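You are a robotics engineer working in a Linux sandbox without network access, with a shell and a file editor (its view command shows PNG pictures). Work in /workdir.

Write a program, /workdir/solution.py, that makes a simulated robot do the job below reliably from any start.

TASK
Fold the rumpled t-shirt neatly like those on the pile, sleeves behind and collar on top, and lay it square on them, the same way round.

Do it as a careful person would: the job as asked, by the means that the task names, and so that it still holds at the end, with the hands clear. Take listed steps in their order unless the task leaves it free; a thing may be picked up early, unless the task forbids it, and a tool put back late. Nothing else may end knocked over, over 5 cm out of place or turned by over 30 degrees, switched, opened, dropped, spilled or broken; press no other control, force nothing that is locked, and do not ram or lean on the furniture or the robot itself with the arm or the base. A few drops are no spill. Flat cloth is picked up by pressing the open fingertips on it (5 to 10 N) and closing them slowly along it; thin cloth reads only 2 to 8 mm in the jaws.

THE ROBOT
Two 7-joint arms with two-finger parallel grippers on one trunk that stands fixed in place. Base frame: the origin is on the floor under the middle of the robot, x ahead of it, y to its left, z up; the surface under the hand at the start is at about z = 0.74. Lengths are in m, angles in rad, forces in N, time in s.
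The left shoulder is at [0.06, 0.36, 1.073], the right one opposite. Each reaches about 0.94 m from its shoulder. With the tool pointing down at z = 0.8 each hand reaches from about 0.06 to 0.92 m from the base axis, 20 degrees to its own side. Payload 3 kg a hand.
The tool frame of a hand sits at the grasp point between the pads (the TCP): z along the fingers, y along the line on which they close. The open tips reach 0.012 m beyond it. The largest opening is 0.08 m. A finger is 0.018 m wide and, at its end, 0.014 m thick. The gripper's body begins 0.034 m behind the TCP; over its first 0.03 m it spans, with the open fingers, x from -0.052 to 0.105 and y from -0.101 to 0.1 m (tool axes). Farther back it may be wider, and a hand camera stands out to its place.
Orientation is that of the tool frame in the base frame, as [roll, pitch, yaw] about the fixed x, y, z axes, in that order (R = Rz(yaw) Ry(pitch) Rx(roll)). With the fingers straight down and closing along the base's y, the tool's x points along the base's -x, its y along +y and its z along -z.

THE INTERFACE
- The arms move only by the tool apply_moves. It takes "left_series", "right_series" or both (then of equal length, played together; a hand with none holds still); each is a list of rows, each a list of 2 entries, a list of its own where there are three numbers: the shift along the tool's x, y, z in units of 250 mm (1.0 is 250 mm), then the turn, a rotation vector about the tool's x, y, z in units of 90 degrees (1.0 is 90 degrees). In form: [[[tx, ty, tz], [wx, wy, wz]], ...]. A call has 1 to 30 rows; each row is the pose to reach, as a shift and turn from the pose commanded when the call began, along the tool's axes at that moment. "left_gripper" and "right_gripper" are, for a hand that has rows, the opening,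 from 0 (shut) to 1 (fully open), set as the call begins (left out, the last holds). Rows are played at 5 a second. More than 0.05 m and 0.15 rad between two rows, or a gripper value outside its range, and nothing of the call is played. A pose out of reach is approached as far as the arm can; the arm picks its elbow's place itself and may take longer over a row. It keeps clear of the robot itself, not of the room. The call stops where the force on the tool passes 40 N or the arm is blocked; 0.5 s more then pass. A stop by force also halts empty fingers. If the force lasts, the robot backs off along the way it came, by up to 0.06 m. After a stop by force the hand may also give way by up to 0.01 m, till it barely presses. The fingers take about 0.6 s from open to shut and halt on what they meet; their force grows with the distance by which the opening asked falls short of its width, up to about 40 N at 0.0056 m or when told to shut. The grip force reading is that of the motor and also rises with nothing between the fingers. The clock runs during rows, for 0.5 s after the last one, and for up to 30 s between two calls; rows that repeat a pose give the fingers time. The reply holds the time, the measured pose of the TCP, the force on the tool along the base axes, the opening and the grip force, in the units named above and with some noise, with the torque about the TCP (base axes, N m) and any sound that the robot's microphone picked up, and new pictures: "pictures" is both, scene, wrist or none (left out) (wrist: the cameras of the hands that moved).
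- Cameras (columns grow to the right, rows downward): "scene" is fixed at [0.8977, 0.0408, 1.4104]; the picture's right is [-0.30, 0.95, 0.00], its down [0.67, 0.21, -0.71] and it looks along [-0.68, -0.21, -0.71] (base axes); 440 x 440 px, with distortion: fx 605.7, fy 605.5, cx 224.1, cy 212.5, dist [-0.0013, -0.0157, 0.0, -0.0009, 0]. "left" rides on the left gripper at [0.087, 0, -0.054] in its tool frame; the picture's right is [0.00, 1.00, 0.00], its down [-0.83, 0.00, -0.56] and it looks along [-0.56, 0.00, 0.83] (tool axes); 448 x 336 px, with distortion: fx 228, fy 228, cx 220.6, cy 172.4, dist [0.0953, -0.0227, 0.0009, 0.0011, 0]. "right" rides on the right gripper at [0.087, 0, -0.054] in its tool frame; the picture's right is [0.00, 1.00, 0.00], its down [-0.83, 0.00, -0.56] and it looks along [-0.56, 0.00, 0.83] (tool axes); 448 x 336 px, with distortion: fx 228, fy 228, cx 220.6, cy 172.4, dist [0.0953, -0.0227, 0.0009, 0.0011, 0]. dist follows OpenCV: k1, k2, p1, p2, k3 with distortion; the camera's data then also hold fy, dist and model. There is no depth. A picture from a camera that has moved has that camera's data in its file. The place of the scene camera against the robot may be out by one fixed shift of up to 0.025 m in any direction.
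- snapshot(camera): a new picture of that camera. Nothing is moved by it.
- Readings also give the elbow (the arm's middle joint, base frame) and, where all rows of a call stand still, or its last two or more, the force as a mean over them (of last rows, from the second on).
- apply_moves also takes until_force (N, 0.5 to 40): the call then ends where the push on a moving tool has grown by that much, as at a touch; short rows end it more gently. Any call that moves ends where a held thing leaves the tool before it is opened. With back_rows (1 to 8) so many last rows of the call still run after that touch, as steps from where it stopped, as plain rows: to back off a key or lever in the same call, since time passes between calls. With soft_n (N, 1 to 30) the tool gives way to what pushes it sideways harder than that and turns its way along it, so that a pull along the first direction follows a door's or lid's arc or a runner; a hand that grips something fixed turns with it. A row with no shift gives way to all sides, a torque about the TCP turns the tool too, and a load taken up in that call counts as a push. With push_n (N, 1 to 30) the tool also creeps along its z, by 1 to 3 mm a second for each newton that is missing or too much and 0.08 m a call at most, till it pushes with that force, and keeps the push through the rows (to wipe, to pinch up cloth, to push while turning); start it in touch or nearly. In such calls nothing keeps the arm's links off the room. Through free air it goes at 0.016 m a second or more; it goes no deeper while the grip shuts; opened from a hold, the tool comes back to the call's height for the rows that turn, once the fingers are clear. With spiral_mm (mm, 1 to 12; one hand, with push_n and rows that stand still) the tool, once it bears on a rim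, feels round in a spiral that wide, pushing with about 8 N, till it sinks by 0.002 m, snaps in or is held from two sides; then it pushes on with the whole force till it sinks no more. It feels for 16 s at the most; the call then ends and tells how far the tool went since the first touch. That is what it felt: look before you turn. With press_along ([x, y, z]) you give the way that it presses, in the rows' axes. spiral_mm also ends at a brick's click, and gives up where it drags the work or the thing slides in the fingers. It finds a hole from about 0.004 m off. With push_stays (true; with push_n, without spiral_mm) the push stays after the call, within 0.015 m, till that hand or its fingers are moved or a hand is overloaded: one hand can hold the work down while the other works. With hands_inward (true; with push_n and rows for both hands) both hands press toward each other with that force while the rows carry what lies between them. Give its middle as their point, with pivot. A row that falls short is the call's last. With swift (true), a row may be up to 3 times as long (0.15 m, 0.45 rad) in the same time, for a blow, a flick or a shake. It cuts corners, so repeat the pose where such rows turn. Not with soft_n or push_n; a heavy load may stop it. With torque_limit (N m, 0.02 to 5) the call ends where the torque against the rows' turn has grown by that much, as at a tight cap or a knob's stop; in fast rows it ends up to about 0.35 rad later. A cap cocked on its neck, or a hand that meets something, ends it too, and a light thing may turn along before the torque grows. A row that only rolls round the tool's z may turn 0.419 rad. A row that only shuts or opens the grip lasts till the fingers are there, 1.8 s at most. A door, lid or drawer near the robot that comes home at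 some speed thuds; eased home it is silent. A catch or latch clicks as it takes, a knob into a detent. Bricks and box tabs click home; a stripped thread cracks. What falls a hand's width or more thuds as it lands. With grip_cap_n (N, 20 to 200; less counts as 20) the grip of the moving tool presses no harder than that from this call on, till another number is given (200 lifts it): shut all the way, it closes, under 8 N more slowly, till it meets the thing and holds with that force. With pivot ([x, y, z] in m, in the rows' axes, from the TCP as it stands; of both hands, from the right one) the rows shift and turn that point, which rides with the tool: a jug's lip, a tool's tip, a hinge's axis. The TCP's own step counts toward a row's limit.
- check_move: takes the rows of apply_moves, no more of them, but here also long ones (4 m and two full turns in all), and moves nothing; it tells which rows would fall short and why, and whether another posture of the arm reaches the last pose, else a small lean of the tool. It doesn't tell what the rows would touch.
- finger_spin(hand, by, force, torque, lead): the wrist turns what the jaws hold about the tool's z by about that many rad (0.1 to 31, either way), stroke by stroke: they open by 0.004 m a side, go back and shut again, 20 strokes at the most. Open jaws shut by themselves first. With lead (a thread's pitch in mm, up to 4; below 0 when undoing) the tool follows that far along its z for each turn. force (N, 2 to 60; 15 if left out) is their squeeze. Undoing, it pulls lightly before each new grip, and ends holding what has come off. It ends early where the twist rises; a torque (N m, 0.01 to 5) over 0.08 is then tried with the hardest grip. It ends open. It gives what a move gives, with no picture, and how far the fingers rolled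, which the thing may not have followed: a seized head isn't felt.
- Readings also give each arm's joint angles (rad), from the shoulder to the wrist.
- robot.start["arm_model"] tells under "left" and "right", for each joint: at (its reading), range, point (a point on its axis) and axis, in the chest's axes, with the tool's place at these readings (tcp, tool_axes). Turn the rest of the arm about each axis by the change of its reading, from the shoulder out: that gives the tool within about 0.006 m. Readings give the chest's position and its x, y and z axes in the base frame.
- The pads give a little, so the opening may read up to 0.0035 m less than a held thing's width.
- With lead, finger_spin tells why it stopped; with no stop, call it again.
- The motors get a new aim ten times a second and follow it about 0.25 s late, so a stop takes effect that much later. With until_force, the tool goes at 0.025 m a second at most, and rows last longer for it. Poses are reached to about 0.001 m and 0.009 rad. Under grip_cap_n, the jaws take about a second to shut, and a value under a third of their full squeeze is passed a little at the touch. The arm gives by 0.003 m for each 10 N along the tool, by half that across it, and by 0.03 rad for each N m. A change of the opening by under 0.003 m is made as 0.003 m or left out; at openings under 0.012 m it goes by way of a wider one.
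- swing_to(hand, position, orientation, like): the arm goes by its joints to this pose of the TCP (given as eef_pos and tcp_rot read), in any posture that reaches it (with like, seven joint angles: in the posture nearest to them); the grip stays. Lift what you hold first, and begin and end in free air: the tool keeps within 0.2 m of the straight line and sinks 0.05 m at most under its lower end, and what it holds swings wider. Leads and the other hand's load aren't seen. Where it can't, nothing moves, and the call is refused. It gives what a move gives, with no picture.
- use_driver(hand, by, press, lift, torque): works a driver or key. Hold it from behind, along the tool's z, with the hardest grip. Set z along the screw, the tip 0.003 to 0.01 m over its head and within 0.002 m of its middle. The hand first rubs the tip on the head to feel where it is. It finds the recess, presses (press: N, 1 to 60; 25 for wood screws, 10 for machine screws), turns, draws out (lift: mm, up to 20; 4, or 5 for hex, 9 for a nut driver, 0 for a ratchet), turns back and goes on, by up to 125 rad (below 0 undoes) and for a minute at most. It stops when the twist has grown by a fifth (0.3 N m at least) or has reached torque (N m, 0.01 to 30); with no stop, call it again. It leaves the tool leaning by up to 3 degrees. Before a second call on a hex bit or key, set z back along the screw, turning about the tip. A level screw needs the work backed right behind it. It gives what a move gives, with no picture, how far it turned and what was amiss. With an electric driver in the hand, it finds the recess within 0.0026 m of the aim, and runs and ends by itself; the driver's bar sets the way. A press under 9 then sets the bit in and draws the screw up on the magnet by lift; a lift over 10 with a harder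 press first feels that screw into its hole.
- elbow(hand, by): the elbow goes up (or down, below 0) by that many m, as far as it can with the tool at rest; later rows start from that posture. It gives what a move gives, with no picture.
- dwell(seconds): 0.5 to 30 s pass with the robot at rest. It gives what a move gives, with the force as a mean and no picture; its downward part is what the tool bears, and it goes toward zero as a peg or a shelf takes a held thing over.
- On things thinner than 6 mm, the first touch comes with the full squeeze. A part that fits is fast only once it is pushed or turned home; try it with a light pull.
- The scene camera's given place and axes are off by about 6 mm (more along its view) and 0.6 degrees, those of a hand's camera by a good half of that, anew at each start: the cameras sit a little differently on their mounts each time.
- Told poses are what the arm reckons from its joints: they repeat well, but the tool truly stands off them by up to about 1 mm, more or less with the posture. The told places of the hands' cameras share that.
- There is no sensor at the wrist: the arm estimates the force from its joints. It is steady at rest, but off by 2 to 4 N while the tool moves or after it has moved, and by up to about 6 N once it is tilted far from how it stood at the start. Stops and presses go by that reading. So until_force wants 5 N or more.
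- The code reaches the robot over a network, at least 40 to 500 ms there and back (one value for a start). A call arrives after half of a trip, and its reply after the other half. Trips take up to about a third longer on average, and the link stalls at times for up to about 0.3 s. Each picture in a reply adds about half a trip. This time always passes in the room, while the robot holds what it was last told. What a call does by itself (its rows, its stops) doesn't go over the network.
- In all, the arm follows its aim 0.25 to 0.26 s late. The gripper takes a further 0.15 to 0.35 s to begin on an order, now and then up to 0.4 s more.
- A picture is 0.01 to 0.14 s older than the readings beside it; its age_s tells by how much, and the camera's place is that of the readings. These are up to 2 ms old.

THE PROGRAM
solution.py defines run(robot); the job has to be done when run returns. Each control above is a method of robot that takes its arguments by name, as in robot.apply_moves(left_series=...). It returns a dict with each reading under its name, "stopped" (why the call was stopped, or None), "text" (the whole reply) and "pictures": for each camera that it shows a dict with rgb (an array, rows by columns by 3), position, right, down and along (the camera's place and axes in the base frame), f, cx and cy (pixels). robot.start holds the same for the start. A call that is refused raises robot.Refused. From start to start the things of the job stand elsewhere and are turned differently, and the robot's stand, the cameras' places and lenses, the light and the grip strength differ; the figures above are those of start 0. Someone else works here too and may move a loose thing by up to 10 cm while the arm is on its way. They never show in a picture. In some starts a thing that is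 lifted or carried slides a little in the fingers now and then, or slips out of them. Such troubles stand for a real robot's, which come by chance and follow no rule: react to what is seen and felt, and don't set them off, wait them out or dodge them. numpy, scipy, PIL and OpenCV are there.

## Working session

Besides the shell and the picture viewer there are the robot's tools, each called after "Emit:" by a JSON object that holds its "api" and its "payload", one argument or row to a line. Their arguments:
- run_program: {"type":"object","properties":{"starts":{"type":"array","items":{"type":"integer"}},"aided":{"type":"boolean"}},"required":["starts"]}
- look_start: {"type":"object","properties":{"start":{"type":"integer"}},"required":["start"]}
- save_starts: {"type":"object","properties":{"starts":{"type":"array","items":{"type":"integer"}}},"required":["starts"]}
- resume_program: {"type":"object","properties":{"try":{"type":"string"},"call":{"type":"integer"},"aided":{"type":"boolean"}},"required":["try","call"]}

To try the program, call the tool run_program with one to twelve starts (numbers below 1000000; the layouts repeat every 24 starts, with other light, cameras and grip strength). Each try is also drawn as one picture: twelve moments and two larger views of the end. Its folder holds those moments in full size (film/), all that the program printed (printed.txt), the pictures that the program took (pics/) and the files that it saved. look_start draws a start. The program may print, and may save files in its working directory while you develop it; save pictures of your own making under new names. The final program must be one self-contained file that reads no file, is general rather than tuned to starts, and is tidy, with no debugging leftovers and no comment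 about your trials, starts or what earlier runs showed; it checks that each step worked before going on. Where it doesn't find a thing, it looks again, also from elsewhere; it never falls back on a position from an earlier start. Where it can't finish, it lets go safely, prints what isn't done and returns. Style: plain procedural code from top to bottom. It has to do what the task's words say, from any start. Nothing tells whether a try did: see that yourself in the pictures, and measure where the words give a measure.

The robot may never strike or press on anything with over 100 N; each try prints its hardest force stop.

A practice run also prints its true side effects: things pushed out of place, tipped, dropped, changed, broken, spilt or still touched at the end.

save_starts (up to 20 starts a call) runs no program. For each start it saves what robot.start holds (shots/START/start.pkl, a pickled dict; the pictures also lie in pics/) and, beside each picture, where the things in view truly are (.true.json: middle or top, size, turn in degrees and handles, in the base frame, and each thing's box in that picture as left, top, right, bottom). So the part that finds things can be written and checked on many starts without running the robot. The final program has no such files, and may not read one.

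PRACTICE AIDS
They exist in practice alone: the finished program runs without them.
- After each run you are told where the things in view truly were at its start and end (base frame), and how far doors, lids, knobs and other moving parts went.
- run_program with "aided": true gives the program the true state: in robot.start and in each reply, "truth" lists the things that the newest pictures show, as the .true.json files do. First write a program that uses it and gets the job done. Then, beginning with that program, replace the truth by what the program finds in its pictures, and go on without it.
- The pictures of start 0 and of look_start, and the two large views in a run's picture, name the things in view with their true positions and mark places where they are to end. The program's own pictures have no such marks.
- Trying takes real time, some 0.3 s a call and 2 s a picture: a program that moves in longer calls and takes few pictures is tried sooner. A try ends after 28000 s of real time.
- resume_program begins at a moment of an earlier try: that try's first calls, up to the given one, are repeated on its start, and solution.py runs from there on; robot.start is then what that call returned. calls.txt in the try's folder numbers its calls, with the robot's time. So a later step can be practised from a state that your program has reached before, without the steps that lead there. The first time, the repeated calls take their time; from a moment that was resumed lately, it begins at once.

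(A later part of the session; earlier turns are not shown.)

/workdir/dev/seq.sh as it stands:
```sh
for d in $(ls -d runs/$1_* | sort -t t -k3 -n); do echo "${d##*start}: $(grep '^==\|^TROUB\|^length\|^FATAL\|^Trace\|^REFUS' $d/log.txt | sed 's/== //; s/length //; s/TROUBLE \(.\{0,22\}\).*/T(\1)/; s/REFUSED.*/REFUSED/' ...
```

```bash
cd /workdir; python3 dev/show.py 020 'laid' 9 170 0,1,3,4,6,11,17,18 0.62,0.66; for s in 0 1 3 4 6 11 17 18; do echo "$s: $(grep -E '^fit' runs/020_start$s/log.txt | sed 's/fit \[.* \([-0-9.e+]*\) *\] /\1 /' | awk '{printf "(%d s%.2f c%.2f %s) ",$1,$2,$4,$5}')"; done
```

```text
0: (-17 s0.23 c0.21 down) (-16 s0.23 c0.21 down) (0 s0.17 c0.22 down) (63 s0.14 c0.21 down) (2 s0.25 c0.24 down) (-8 s0.23 c0.28 down) (50 s0.53 c0.60 down) (-36 s0.47 c0.61 up) 
1: (5 s0.23 c0.21 down) (5 s0.23 c0.26 down) (42 s0.41 c0.51 down) (18 s0.23 c0.45 down) (0 s0.04 c0.00 ) (-8 s0.41 c0.84 up) 
3: (-22 s0.23 c0.22 down) (7 s0.24 c0.28 down) (-22 s0.44 c0.53 down) (-22 s0.44 c0.53 down) (-174 s0.52 c0.71 up) (-40 s0.61 c0.69 up) 
4: (1 s0.23 c0.22 down) (-43 s0.23 c0.25 down) (-42 s0.24 c0.25 down) (56 s0.24 c0.41 down) (33 s0.49 c0.62 up) (7 s0.52 c0.87 up) (8 s0.22 c0.38 up) (49 s0.48 c0.53 up) (3 s0.40 c0.82 up) 
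6: (-33 s0.23 c0.22 down) (55 s0.36 c0.49 down) (-55 s0.29 c0.49 down) (178 s0.47 c0.71 down) (-179 s0.53 c0.78 down) (-179 s0.52 c0.77 down) 
11: (-17 s0.23 c0.21 down) (43 s0.50 c0.62 down) (-43 s0.49 c0.58 up) (1 s0.55 c0.91 up) 
17: (0 s0.01 c0.00 ) (-34 s0.24 c0.23 down) (-38 s0.48 c0.66 down) (4 s0.21 c0.34 down) (175 s0.50 c0.74 down) (-54 s0.24 c0.46 down) 
18: (-35 s0.23 c0.22 down) (48 s0.38 c0.53 down) (0 s0.02 c0.00 ) (-6 s0.55 c0.87 up) (0 s0.00 c0.00 ) (-1 s0.41 c0.67 up) (-121 s0.22 c0.46 down) 
```

View /workdir/tmp/m.png

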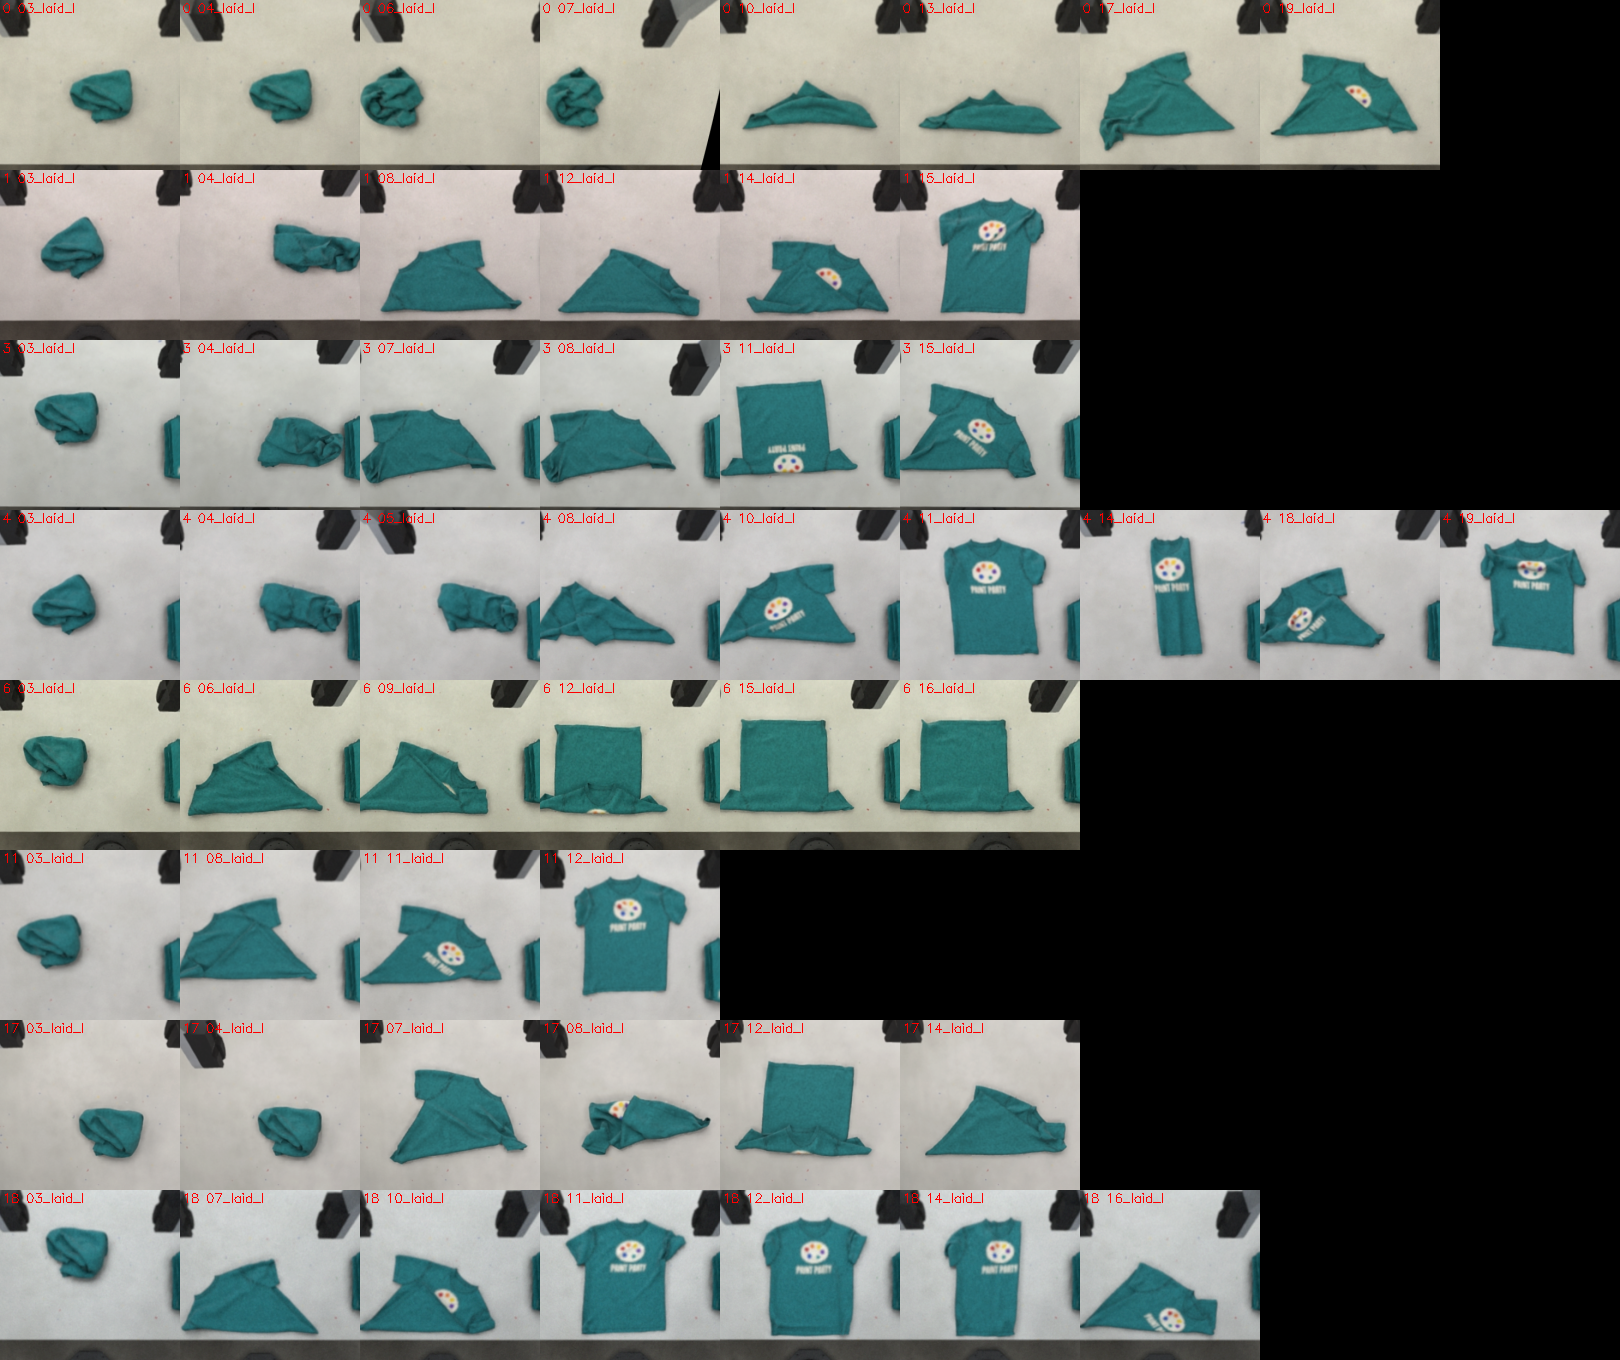

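```bash
cd /workdir; for f in runs/020_*/log.txt; do grep -B2 -A3 -H "40 N" $f | grep -v draw_out | cut -c1-300 | sed 's/runs.020_start//; s/log.txt//; s/ j\[[^]]*\]//g'; done | head -70
```

```text
11/-#62 press<pinch t=168.5/1688 | l [0.418, 0.017, 0.753] [-118, 0, 0] F[0.3, 0.9, 1.9] w=0.0451 g=0.0
11/-#63 press<pinch t=170.4/1696 | l [0.42, 0.017, 0.753] [-118, 0, 0] F[-1.4, 2.2, 7.1] w=0.0453 g=0.3
11/:#64 pinch<untangle t=171.5/1705 | l [0.419, 0.017, 0.753] [-118, 0, 0] F[1.7, -0.8, 1.8] w=0.0419 g=1.2 SHORT stopped in row 1 (left hand): the force on the tool passed its limit at 40 N (the readings are from after the stop); the comma
11/-#65 through<pinch t=172.9/1714 | l [0.419, 0.018, 0.771] [-118, 0, 0] F[-0.6, 1.1, -0.1] w=0.0453 g=0.1
11/-#66 press<pinch t=174.8/1716 | l [0.418, 0.018, 0.76] [-118, 0, 0] F[0.7, -0.1, 0.9] w=0.0453 g=0.2
11/-#67 press<pinch t=176.8/1719 | l [0.418, 0.018, 0.753] [-118, 0, 0] F[-0.8, 1.7, 4.6] w=0.0451 g=0.1
11/:#68 pinch<untangle t=178.2/1730 | l [0.419, 0.018, 0.753] [-118, 0, 0] F[1.5, 0.0, -0.5] w=0.0037 g=36.0 SHORT stopped in row 1 (left hand): the force on the tool passed its limit at 40 N (the readings are from after the stop); the comm
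11/-#71 travel<look t=189.8/1922 | r [0.428, 0.078, 1.218] [0, 0, 21] F[-0.3, 1.6, -0.4] w=0.08 g=0.0
14/-#92 press<pinch t=228.3/2376 | l [0.413, -0.157, 0.752] [-100, 0, 0] F[0.2, 1.5, 0.3] w=0.0449 g=0.0
14/-#93 press<pinch t=230.2/2378 | l [0.413, -0.157, 0.752] [-99, 0, 0] F[-2.0, 3.9, 7.8] w=0.0449 g=0.0
14/:#94 pinch<untangle t=231.2/2386 | l [0.414, -0.158, 0.752] [-100, 0, 0] F[1.4, -0.8, 1.8] w=0.0298 g=0.1 SHORT stopped in row 1 (left hand): the force on the tool passed its limit at 40 N (the readings are from after the stop); the comm
14/:#95 through<pinch t=232.1/2390 | l [0.414, -0.157, 0.752] [-100, 0, 0] F[1.4, -0.3, -0.1] w=0.0449 g=0.1 SHORT stopped in row 1 (left hand): the force on the tool passed its limit at 40 N (the readings are from after the stop); the comm
14/:TROUBLE stopped in row 1 (left hand): the force on the tool passed its limit at 40 N (the readings are from after the stop); the commanded pose is now the measured one
14/-#96 set_down<job t=234.9/2393 | l [0.414, -0.157, 0.901] [-100, 0, 0] F[0.3, -1.3, -1.0] w=0.0399 g=0.1 | r [0.358, -0.418, 1.14] [45, 0, 0] F[-1.9, 2.2, -3.3] w=0.04 g=0.0
14/-#97 travel<look t=239.0/2399 | r [0.358, -0.418, 1.14] [45, 0, 0] F[-1.9, 1.1, -1.0] w=0.08 g=0.0 | l [0.393, 0.088, 1.221] [0, 0, 20] F[1.3, 0.3, -0.2] w=0.08 g=0.0
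14/-#98 pic 13_laid_l
--
14/-#101 press<pinch t=245.9/2410 | l [0.413, -0.156, 0.752] [-105, 0, 0] F[-0.3, 0.7, 1.8] w=0.0449 g=0.1
14/-#102 press<pinch t=247.7/2412 | l [0.413, -0.156, 0.752] [-105, 0, 0] F[-2.4, 3.1, 7.8] w=0.0449 g=0.2
14/:#103 pinch<untangle t=248.8/2418 | l [0.413, -0.156, 0.752] [-105, 0, 0] F[-0.9, 0.9, 1.5] w=0.0362 g=0.0 SHORT stopped in row 1 (left hand): the force on the tool passed its limit at 40 N (the readings are from after the stop); the com
14/-#104 through<pinch t=250.2/2423 | l [0.412, -0.156, 0.771] [-105, 0, 0] F[0.2, -0.6, -0.6] w=0.045 g=0.1
14/-#105 press<pinch t=252.1/2425 | l [0.412, -0.156, 0.757] [-105, 0, 0] F[0.2, 1.5, 0.7] w=0.045 g=0.0
14/-#106 press<pinch t=253.9/2429 | l [0.413, -0.156, 0.752] [-105, 0, 0] F[-2.1, 2.9, 7.0] w=0.045 g=0.0
14/:#107 pinch<untangle t=255.1/2437 | l [0.413, -0.156, 0.752] [-105, 0, 0] F[-1.1, -0.5, -1.3] w=0.0244 g=3.9 SHORT stopped in row 1 (left hand): the force on the tool passed its limit at 40 N (the readings are from after the stop); the c
14/-TROUBLE the fingers caught no cloth
14/-#108 set_down<job t=258.1/2444 | l [0.412, -0.155, 0.901] [-105, 0, 0] F[-0.1, 0.2, -1.5] w=0.0404 g=0.0 | r [0.358, -0.418, 1.14] [45, 0, 0] F[-0.5, 1.5, -1.5] w=0.04 g=0.1
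14/-#109 travel<look t=262.4/2450 | r [0.358, -0.418, 1.14] [45, 0, 0] F[-0.5, 1.2, -0.9] w=0.08 g=0.0 | l [0.393, 0.091, 1.219] [0, 0, 20] F[1.7, -1.2, -1.1] w=0.08 g=0.1
--
14/-#129 through<pinch t=311.4/3005 | l [0.486, 0.227, 0.766] [-82, 0, 0] F[-1.3, 0.9, -0.9] w=0.045 g=0.2
14/-#130 press<pinch t=313.3/3031 | l [0.486, 0.226, 0.752] [-82, 0, 0] F[-2.5, 0.9, 7.4] w=0.045 g=0.1
14/:#131 pinch<untangle t=314.4/3046 | l [0.487, 0.226, 0.752] [-82, 0, 0] F[-0.4, -0.3, 1.0] w=0.0279 g=0.3 SHORT stopped in row 1 (left hand): the force on the tool passed its limit at 40 N (the readings are from after the stop); the comm
14/-#132 through<pinch t=315.6/3064 | l [0.486, 0.227, 0.768] [-82, 0, 0] F[-0.4, 0.7, -1.0] w=0.0449 g=0.1
14/:#133 press<pinch t=317.6/3090 | l [0.487, 0.228, 0.752] [-82, 0, 0] F[0.5, -0.8, 0.0] w=0.0449 g=0.2 SHORT stopped in row 6 (left hand): the force on the tool passed its limit at 40 N (the readings are from after the stop); the commande
14/-#134 press<pinch t=319.5/3113 | l [0.487, 0.228, 0.752] [-82, 0, 0] F[-1.2, -0.3, 5.4] w=0.0451 g=1.0
14/:#135 pinch<untangle t=320.7/3131 | l [0.487, 0.228, 0.752] [-82, 0, 0] F[-1.2, -0.4, 0.8] w=0.004 g=40.1 SHORT stopped in row 1 (left hand): the force on the tool passed its limit at 40 N (the readings are from after the stop); the comm
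14/-#136 through<lay t=324.3/3180 | l [0.791, 0.28, 1.113] [-92, 0, 0] F[0.4, 0.6, -0.4] w=0.004 g=40.0 | r [0.792, -0.165, 1.107] [61, 1, -3] F[-1.0, 2.8, -1.0] w=0.005 g=40.1
14/-#137 lay<untangle t=326.8/3211 | l [0.79, 0.312, 1.113] [-92, 0, 0] F[-1.1, -2.4, -0.8] w=0.004 g=39.7 | r [0.792, -0.195, 1.107] [61, 1, -2] F[-2.3, 3.8, 0.0] w=0.0051 g=40.1 touched
14/-span 0.498 back 0.37
18/-#143 through<pinch t=367.5/3520 | l [0.48, 0.305, 0.772] [-65, 0, 0] F[-1.3, -1.0, -0.5] w=0.0447 g=0.0
18/-#144 press<pinch t=369.3/3536 | l [0.48, 0.305, 0.757] [-65, 0, 0] F[0.0, -2.2, 0.9] w=0.0447 g=0.1
18/:#145 press<pinch t=370.6/3548 | l [0.479, 0.305, 0.752] [-65, 0, 0] F[-2.0, -0.2, -0.1] w=0.0447 g=0.0 SHORT stopped in row 4 (left hand): the force on the tool passed its limit at 40 N (the readings are from after the stop); the comman
18/-#146 press<pinch t=372.4/3554 | l [0.48, 0.305, 0.752] [-65, 0, 0] F[-3.9, 0.1, 5.6] w=0.045 g=0.8
18/-#147 pinch<untangle t=373.8/3568 | l [0.48, 0.305, 0.752] [-65, 0, 0] F[-3.1, -2.7, 8.8] w=0.0042 g=25.2
3/-#77 through<pinch t=236.4/3046 | l [0.525, 0.287, 0.767] [-95, 0, 0] F[-2.5, -0.8, 0.4] w=0.0451 g=0.0
3/-#78 press<pinch t=238.7/3077 | l [0.525, 0.288, 0.754] [-95, 0, 0] F[-2.3, -1.4, 2.4] w=0.0451 g=0.1
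3/:#79 pinch<untangle t=240.8/3107 | l [0.524, 0.288, 0.752] [-95, 0, 0] F[-0.8, -0.4, 0.9] w=0.0053 g=4.7 SHORT stopped in row 1 (left hand): the force on the tool passed its limit at 40 N (the readings are from after the stop); the comman
3/-#80 through<lay t=245.4/3168 | l [0.789, 0.332, 1.115] [-93, 0, 0] F[-1.5, -0.4, 0.3] w=0.0053 g=4.9 | r [0.789, -0.118, 1.109] [72, 2, -7] F[1.8, 0.5, -0.3] w=0.0035 g=42.8
3/-#81 lay<untangle t=247.5/3191 | l [0.789, 0.354, 1.114] [-93, 0, 0] F[-2.2, -2.6, 0.6] w=0.0053 g=5.0 | r [0.79, -0.14, 1.109] [72, 2, -5] F[0.7, 2.6, 0.0] w=0.0035 g=43.0 free
3/-span 0.487 back 0.37
5/-#3 height_at<survey t=5.2/8 | r [0.384, -0.04, 0.771] [0, 0, 0] F[0.5, -0.2, 0.9] w=0.0317 g=0.2
5/-#4 press<height_at t=7.1/11 | r [0.384, -0.04, 0.76] [0, 0, 0] F[0.0, -0.7, 0.7] w=0.0317 g=0.0
5/:#5 press<height_at t=8.8/14 | r [0.385, -0.039, 0.753] [0, 0, 0] F[-0.3, -0.7, 0.6] w=0.0317 g=0.1 SHORT stopped in row 6 (right hand): the force on the tool passed its limit at 40 N (the readings are from after the stop); the commanded p
5/-#6 press<height_at t=10.6/17 | r [0.385, -0.039, 0.753] [0, 0, 0] F[-1.4, -2.0, 5.2] w=0.032 g=0.9
5/-#7 travel<view_pile t=14.0/23 | l [0.36, 0.419, 1.142] [-45, 0, 0] F[0.2, -0.5, -1.3] w=0.08 g=0.1 | r [0.551, -0.291, 1.1] [0, 0, 30] F[0.4, 1.7, -1.0] w=0.08 g=0.1
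5/-#8 pic 02_pile_r
--
5/-#71 through<pinch t=178.4/1536 | l [0.469, 0.288, 0.768] [-75, 0, 0] F[0.1, -0.5, -0.9] w=0.0445 g=0.0
5/-#72 press<pinch t=180.2/1566 | l [0.47, 0.289, 0.753] [-75, 0, 0] F[-0.9, 0.0, 5.3] w=0.0442 g=0.0
5/:#73 pinch<untangle t=181.4/1586 | l [0.471, 0.289, 0.753] [-75, 0, 0] F[-0.7, -0.5, -0.6] w=0.0077 g=2.8 SHORT stopped in row 1 (left hand): the force on the tool passed its limit at 40 N (the readings are from after the stop); the comma
5/-#74 through<lay t=185.4/1654 | l [0.79, 0.363, 1.113] [-88, 0, 0] F[-0.7, -0.7, -1.3] w=0.0182 g=0.0 | r [0.787, -0.052, 1.111] [57, 5, -12] F[0.2, -0.2, -0.3] w=0.0045 g=21.3
5/-#75 lay<untangle t=187.8/1689 | l [0.79, 0.404, 1.114] [-88, 0, 0] F[-0.6, -2.6, 0.0] w=0.0182 g=0.0 | r [0.787, -0.092, 1.111] [57, 3, -9] F[-0.1, 0.4, -1.1] w=0.0045 g=21.4 free
5/-span 0.487 back 0.37
6/-#45 press<pinch t=122.2/915 | l [0.416, -0.004, 0.754] [-107, 0, 0] F[-0.5, 1.8, 0.1] w=0.045 g=0.1
6/-#46 press<pinch t=124.3/924 | l [0.416, -0.004, 0.752] [-107, 0, 0] F[0.1, 1.8, 7.6] w=0.045 g=0.1
6/:#47 pinch<untangle t=125.7/934 | l [0.416, -0.004, 0.752] [-107, 0, 0] F[0.9, 2.1, 0.4] w=0.0037 g=24.2 SHORT stopped in row 1 (left hand): the force on the tool passed its limit at 40 N (the readings are from after the stop); the comman
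6/-#50 travel<look t=137.6/1071 | r [0.481, 0.08, 1.223] [0, 0, 20] F[0.8, 0.8, -0.1] w=0.0795 g=0.1
--
6/-#101 press<pinch t=275.0/2698 | l [0.702, 0.433, 0.756] [45, 0, 0] F[-1.0, 0.8, -0.5] w=0.045 g=0.1
6/-#102 press<pinch t=277.1/2718 | l [0.702, 0.432, 0.752] [45, 0, 0] F[-1.2, -0.6, 7.3] w=0.0447 g=0.0
6/:#103 pinch<untangle t=278.6/2732 | l [0.702, 0.433, 0.752] [45, 0, 0] F[0.2, 0.9, -0.7] w=0.003 g=23.8 SHORT stopped in row 1 (left hand): the force on the tool passed its limit at 40 N (the readings are from after the stop); the command
```

```bash
cd /workdir; grep -ih "hardest\|force stop" -r runs/*/printed.txt runs/*/calls.txt | head; cat runs/020_start14/printed.txt | head -20; sed -n 92,96p runs/020_start14/calls.txt | cut -c1-300; grep -m2 "40 N" runs/020_start14/log.txt | cut -c200-900; grep -h "^table" runs/020_*/log.txt
```

```text
Trying again: an arm fell short
Trying again: the other hand cannot get at the shirt
Trying again: an arm fell short
Trying again: stopped in row 1 (left hand): the force on the tool passed its limit at 40 N (the readings are from after the stop); the commanded pose is now the measured one
Trying again: the fingers caught no cloth
Trying again: an arm fell short
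Not done: the shirt does not lie neatly folded on the pile.
92 228.3 s apply_moves
93 230.2 s apply_moves
94 231.2 s apply_moves
95 232.1 s apply_moves
96 234.9 s apply_moves
ol passed its limit at 40 N (the readings are from after the stop); the commanded pose is now the measured one want {'left': [0.413, -0.157, 0.752, -99.499, 0.004, 0.023]} :: [[0.935, 0.744, 0.035, 1.874, -0.052, 0.52, -0.733], [-0.047, -0.841, -0.108, 2.616, -0.089, 1.356, -0.885]]
ol passed its limit at 40 N (the readings are from after the stop); the commanded pose is now the measured one want {'left': [0.412, -0.157, 0.771, -99.505, 0.0, 0.0]} :: [[0.934, 0.744, 0.037, 1.873, -0.051, 0.525, -0.735], [-0.047, -0.841, -0.108, 2.616, -0.089, 1.356, -0.885]]
table 0.7443 near 0.2699999999999999 bench [0.787 0.    0.   ]
table 0.7491 near 0.3679999999999999 bench [0.83 0.   0.  ]
table 0.7412 near 0.21999999999999986 bench [0.787     0.1670917 0.       ]
table 0.7413 near 0.3599999999999999 bench [0.822      0.01800001 0.        ]
table 0.7412 near 0.32199999999999995 bench [0.787 0.    0.   ]
table 0.7428 near 0.21799999999999986 bench [0.787 0.    0.   ]
table 0.7414999999999999 near 0.4179999999999999 bench [0.88 0.   0.  ]
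table 0.7413 near 0.31799999999999995 bench [0.787 0.    0.   ]
table 0.7413 near 0.2679999999999999 bench [0.787      0.01735025 0.        ]
table 0.7417 near 0.22399999999999987 bench [0.787 0.122 0.   ]
table 0.7416 near 0.32399999999999995 bench [0.787 0.066 0.   ]
table 0.7413 near 0.31799999999999995 bench [0.787    0.169118 0.      ]
```

```bash
cd /workdir; for s in 0 1 17; do sed -n 4,14p runs/020_start$s/log.txt | cut -c1-140; grep "pinch<" runs/020_start$s/log.txt | grep -o "0.75[0-9]\]" | sort | uniq -c | tr '\n' ' '; echo; done; python3 - <<'EOF'
import pickle,glob
for s in range(28):
    d=pickle.load(open(f'/workdir/shots/{s}/start.pkl','rb')); print(s,d['chest position'],d['chest axes'][0],end=' | ')
EOF
```

```text
#3 height_at<survey t=5.9/10 | r [0.342, -0.192, 0.77] [0, 0, 0] F[-0.9, 0.2, 2.1] w=0.0326 g=0.0 j[0.4, 0.2, 0.0, 2.9, -0.4, 0.0, 0.9]
#4 press<height_at t=7.8/13 | r [0.342, -0.192, 0.766] [0, 0, 0] F[-0.9, -0.3, 1.1] w=0.0326 g=0.0 j[0.4, 0.3, 0.0, 2.9, -0.5, 0.0, 0.9]
#5 press<height_at t=9.7/15 | r [0.342, -0.192, 0.762] [0, 0, 0] F[0.0, 0.9, 2.5] w=0.0326 g=0.0 j[0.4, 0.3, -0.0, 2.9, -0.5, -0.0, 0.9]
#6 press<height_at t=11.6/17 | r [0.342, -0.191, 0.758] [0, 0, 0] F[0.1, 0.3, 1.9] w=0.0326 g=0.0 j[0.5, 0.3, -0.0, 2.9, -0.5, -0.0, 0.9]
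#7 press<height_at t=13.5/20 | r [0.342, -0.192, 0.755] [0, 0, 0] F[0.7, 1.1, 2.2] w=0.0326 g=0.0 j[0.5, 0.3, -0.0, 2.9, -0.5, -0.0, 0.9]
#8 travel<view_pile t=16.8/25 | l [0.36, 0.42, 1.144] [-45, 0, 0] F[-2.7, 0.4, 0.0] w=0.0801 g=0.0 j[0.2, -0.9, -0.3, 2.6, -0.3, 1.4, -0.7] 
#9 pic 02_pile_r
#10 height_at<survey t=19.2/30 | r [0.484, -0.443, 0.829] [0, 0, 0] F[0.6, 1.0, 2.4] w=0.0323 g=0.1 j[-0.2, 0.2, -0.0, 2.6, 0.0, 0.3, -0.2]
#11 press<height_at t=21.1/33 | r [0.484, -0.443, 0.824] [0, 0, 0] F[-0.1, 2.0, 1.9] w=0.0323 g=0.1 j[-0.2, 0.2, -0.0, 2.6, 0.0, 0.3, -0.2]
#12 press<height_at t=23.0/36 | r [0.484, -0.443, 0.82] [0, 0, 0] F[0.0, 0.7, 2.4] w=0.0323 g=0.2 j[-0.2, 0.2, -0.0, 2.6, 0.0, 0.3, -0.2]
#13 press<height_at t=24.9/39 | r [0.484, -0.443, 0.816] [0, 0, 0] F[-0.1, 0.4, 3.2] w=0.0323 g=0.1 j[-0.2, 0.2, -0.0, 2.6, 0.0, 0.3, -0.2]
      4 0.754]       3 0.755]       3 0.756]       3 0.758] 
#3 height_at<survey t=5.8/9 | r [0.432, -0.186, 0.77] [0, 0, 0] F[-3.2, 1.8, 1.8] w=0.0321 g=0.1 j[0.3, 0.3, 0.1, 2.6, -0.2, 0.2, 0.6]
#4 press<height_at t=7.8/13 | r [0.432, -0.186, 0.766] [0, 0, 0] F[-0.8, 1.0, 1.5] w=0.0321 g=0.0 j[0.3, 0.4, 0.1, 2.6, -0.2, 0.2, 0.6]
#5 press<height_at t=9.7/15 | r [0.432, -0.186, 0.761] [0, 0, 0] F[-0.7, 1.1, 4.2] w=0.0321 g=0.1 j[0.3, 0.4, 0.1, 2.6, -0.2, 0.1, 0.6]
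#6 press<height_at t=11.6/18 | r [0.432, -0.186, 0.76] [0, 0, 0] F[-2.0, 1.2, 2.0] w=0.0321 g=0.1 j[0.3, 0.4, 0.1, 2.6, -0.2, 0.1, 0.6]
#7 travel<view_pile t=15.1/23 | l [0.36, 0.42, 1.149] [-45, 0, 0] F[-0.5, 0.2, -0.7] w=0.0801 g=0.1 j[0.1, -0.8, -0.2, 2.6, -0.2, 1.4, -0.8]
#8 pic 02_pile_r
#9 height_at<survey t=17.8/28 | r [0.584, -0.441, 0.836] [0, 0, 0] F[-1.9, -1.4, -0.3] w=0.0325 g=0.0 j[-0.1, 0.4, -0.0, 2.3, 0.0, 0.5, -0.2
#10 press<height_at t=19.7/32 | r [0.584, -0.441, 0.826] [0, 0, 0] F[0.2, -0.7, 1.0] w=0.0325 g=0.2 j[-0.1, 0.4, -0.0, 2.3, 0.0, 0.5, -0.2]
#11 press<height_at t=21.6/34 | r [0.584, -0.441, 0.82] [0, 0, 0] F[-1.1, 0.4, 1.0] w=0.0325 g=0.1 j[-0.1, 0.4, -0.0, 2.3, 0.0, 0.5, -0.2]
#12 press<height_at t=23.5/39 | r [0.583, -0.441, 0.811] [0, 0, 0] F[-0.8, -0.6, 1.4] w=0.0325 g=0.1 j[-0.1, 0.4, -0.0, 2.3, 0.0, 0.4, -0.2]
#13 press<height_at t=25.4/48 | r [0.583, -0.441, 0.81] [0, 0, 0] F[-2.2, -0.6, 4.6] w=0.0325 g=0.1 j[-0.1, 0.4, -0.0, 2.3, 0.0, 0.4, -0.2]
      1 0.752]       1 0.753]       7 0.754]       4 0.755]       1 0.757]       1 0.758] 
#3 height_at<survey t=6.6/10 | r [0.342, -0.271, 0.77] [0, -2, 6] F[-1.3, -0.1, 0.4] w=0.0325 g=0.0 j[0.1, 0.2, 0.1, 2.9, -0.2, 0.1, 0.4]
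#4 press<height_at t=8.5/13 | r [0.342, -0.272, 0.76] [0, -2, 6] F[-0.7, -1.0, 0.8] w=0.0325 g=0.0 j[0.2, 0.2, 0.1, 2.9, -0.2, 0.1, 0.5]
#5 press<height_at t=10.5/16 | r [0.342, -0.272, 0.754] [0, -2, 6] F[-2.2, -1.6, 5.9] w=0.0322 g=0.0 j[0.2, 0.3, 0.0, 2.9, -0.2, 0.1, 0.5]
#6 travel<view_pile t=13.9/21 | l [0.36, 0.42, 1.142] [-45, 0, 0] F[-0.1, -1.0, 0.2] w=0.0801 g=0.1 j[0.1, -0.9, -0.3, 2.6, -0.2, 1.4, -0.8]
#7 pic 02_pile_r
#8 height_at<survey t=16.6/26 | r [0.434, -0.495, 0.839] [0, 0, 0] F[-1.6, -0.3, -0.1] w=0.0322 g=0.0 j[-0.2, 0.1, -0.1, 2.7, 0.0, 0.3, -0.3
#9 press<height_at t=18.6/28 | r [0.435, -0.495, 0.829] [0, 0, 0] F[-1.7, 0.2, -0.1] w=0.0322 g=0.0 j[-0.2, 0.1, -0.1, 2.7, 0.0, 0.3, -0.4]
#10 press<height_at t=20.6/31 | r [0.434, -0.495, 0.821] [0, 0, 0] F[-0.6, -0.7, 1.6] w=0.0322 g=0.1 j[-0.2, 0.1, -0.1, 2.7, 0.0, 0.3, -0.4]
#11 press<height_at t=22.6/36 | r [0.434, -0.494, 0.814] [0, 0, 0] F[-1.5, -1.1, 2.6] w=0.0322 g=0.1 j[-0.2, 0.2, -0.1, 2.7, 0.0, 0.3, -0.4]
#12 press<height_at t=24.6/43 | r [0.434, -0.495, 0.811] [0, 0, 0] F[-1.9, 0.4, 4.5] w=0.0325 g=0.2 j[-0.2, 0.2, -0.1, 2.7, 0.1, 0.2, -0.4]
#13 press<height_at t=26.5/51 | r [0.434, -0.495, 0.81] [0, 0, 0] F[-1.8, -0.1, 5.0] w=0.0322 g=0.0 j[-0.2, 0.2, -0.1, 2.7, 0.1, 0.2, -0.4]
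      7 0.754]       3 0.755]       2 0.756]       2 0.758] 
0 [0.0001, -0.0002, 1.073] [1.0, -0.0004, 0.0] | 1 [-0.0001, -0.0002, 1.0731] [1.0, -0.0004, 0.0] | 2 [0.0001, 0.0002, 1.0729] [1.0, 0.0, 0.0] | 3 [-0.0001, -0.0001, 1.0729] [1.0, -0.0004, 0.0] | 4 [0.0, 0.0001, 1.0729] [1.0, 0.0, 0.0] | 5 [0.0001, 0.0002, 1.0731] [1.0, 0.0, 0.0] | 6 [-0.0001, 0.0001, 1.0731] [1.0, 0.0, 0.0] | 7 [0.0, -0.0001, 1.0731] [1.0, 0.0, 0.0] | 8 [-0.0001, 0.0002, 1.0731] [1.0, 0.0, 0.0] | 9 [0.0, -0.0002, 1.0733] [1.0, -0.0004, 0.0] | 10 [-0.0, -0.0, 1.0731] [1.0, -0.0004, 0.0] | 11 [-0.0001, -0.0, 1.0731] [1.0, 0.0, 0.0] | 12 [-0.0001, -0.0001, 1.0729] [1.0, 0.0, 0.0] | 13 [-0.0001, 0.0001, 1.0733] [1.0, -0.0004, 0.0] | 14 [0.0001, -0.0, 1.073] [1.0, -0.0004, 0.0] | 15 [-0.0, -0.0, 1.073] [1.0, -0.0004, 0.0] | 16 [-0.0001, -0.0001, 1.073] [1.0, 0.0, 0.0] | 17 [0.0001, 0.0001, 1.073] [1.0, -0.0004, 0.0] | 18 [-0.0001, -0.0001, 1.0729] [1.0, 0.0, 0.0] | 19 [0.0, 0.0, 1.0729] [1.0, -0.0004, 0.0] | 20 [0.0, 0.0, 1.0731] [1.0, -0.0004, 0.0] | 21 [0.0002, -0.0, 1.073] [1.0, -0.0004, 0.0] | 22 [0.0001, -0.0001, 1.073] [1.0, -0.0004, 0.0] | 23 [0.0, -0.0002, 1.073] [1.0, 0.0, 0.0] | 24 [-0.0001, 0.0001, 1.073] [1.0, -0.0004, 0.0] | 25 [0.0001, -0.0, 1.0729] [1.0, -0.0004, 0.0] | 26 [-0.0002, -0.0, 1.0731] [1.0, -0.0004, 0.0] | 27 [-0.0001, 0.0001, 1.0728] [1.0, -0.0004, 0.0] | 
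```

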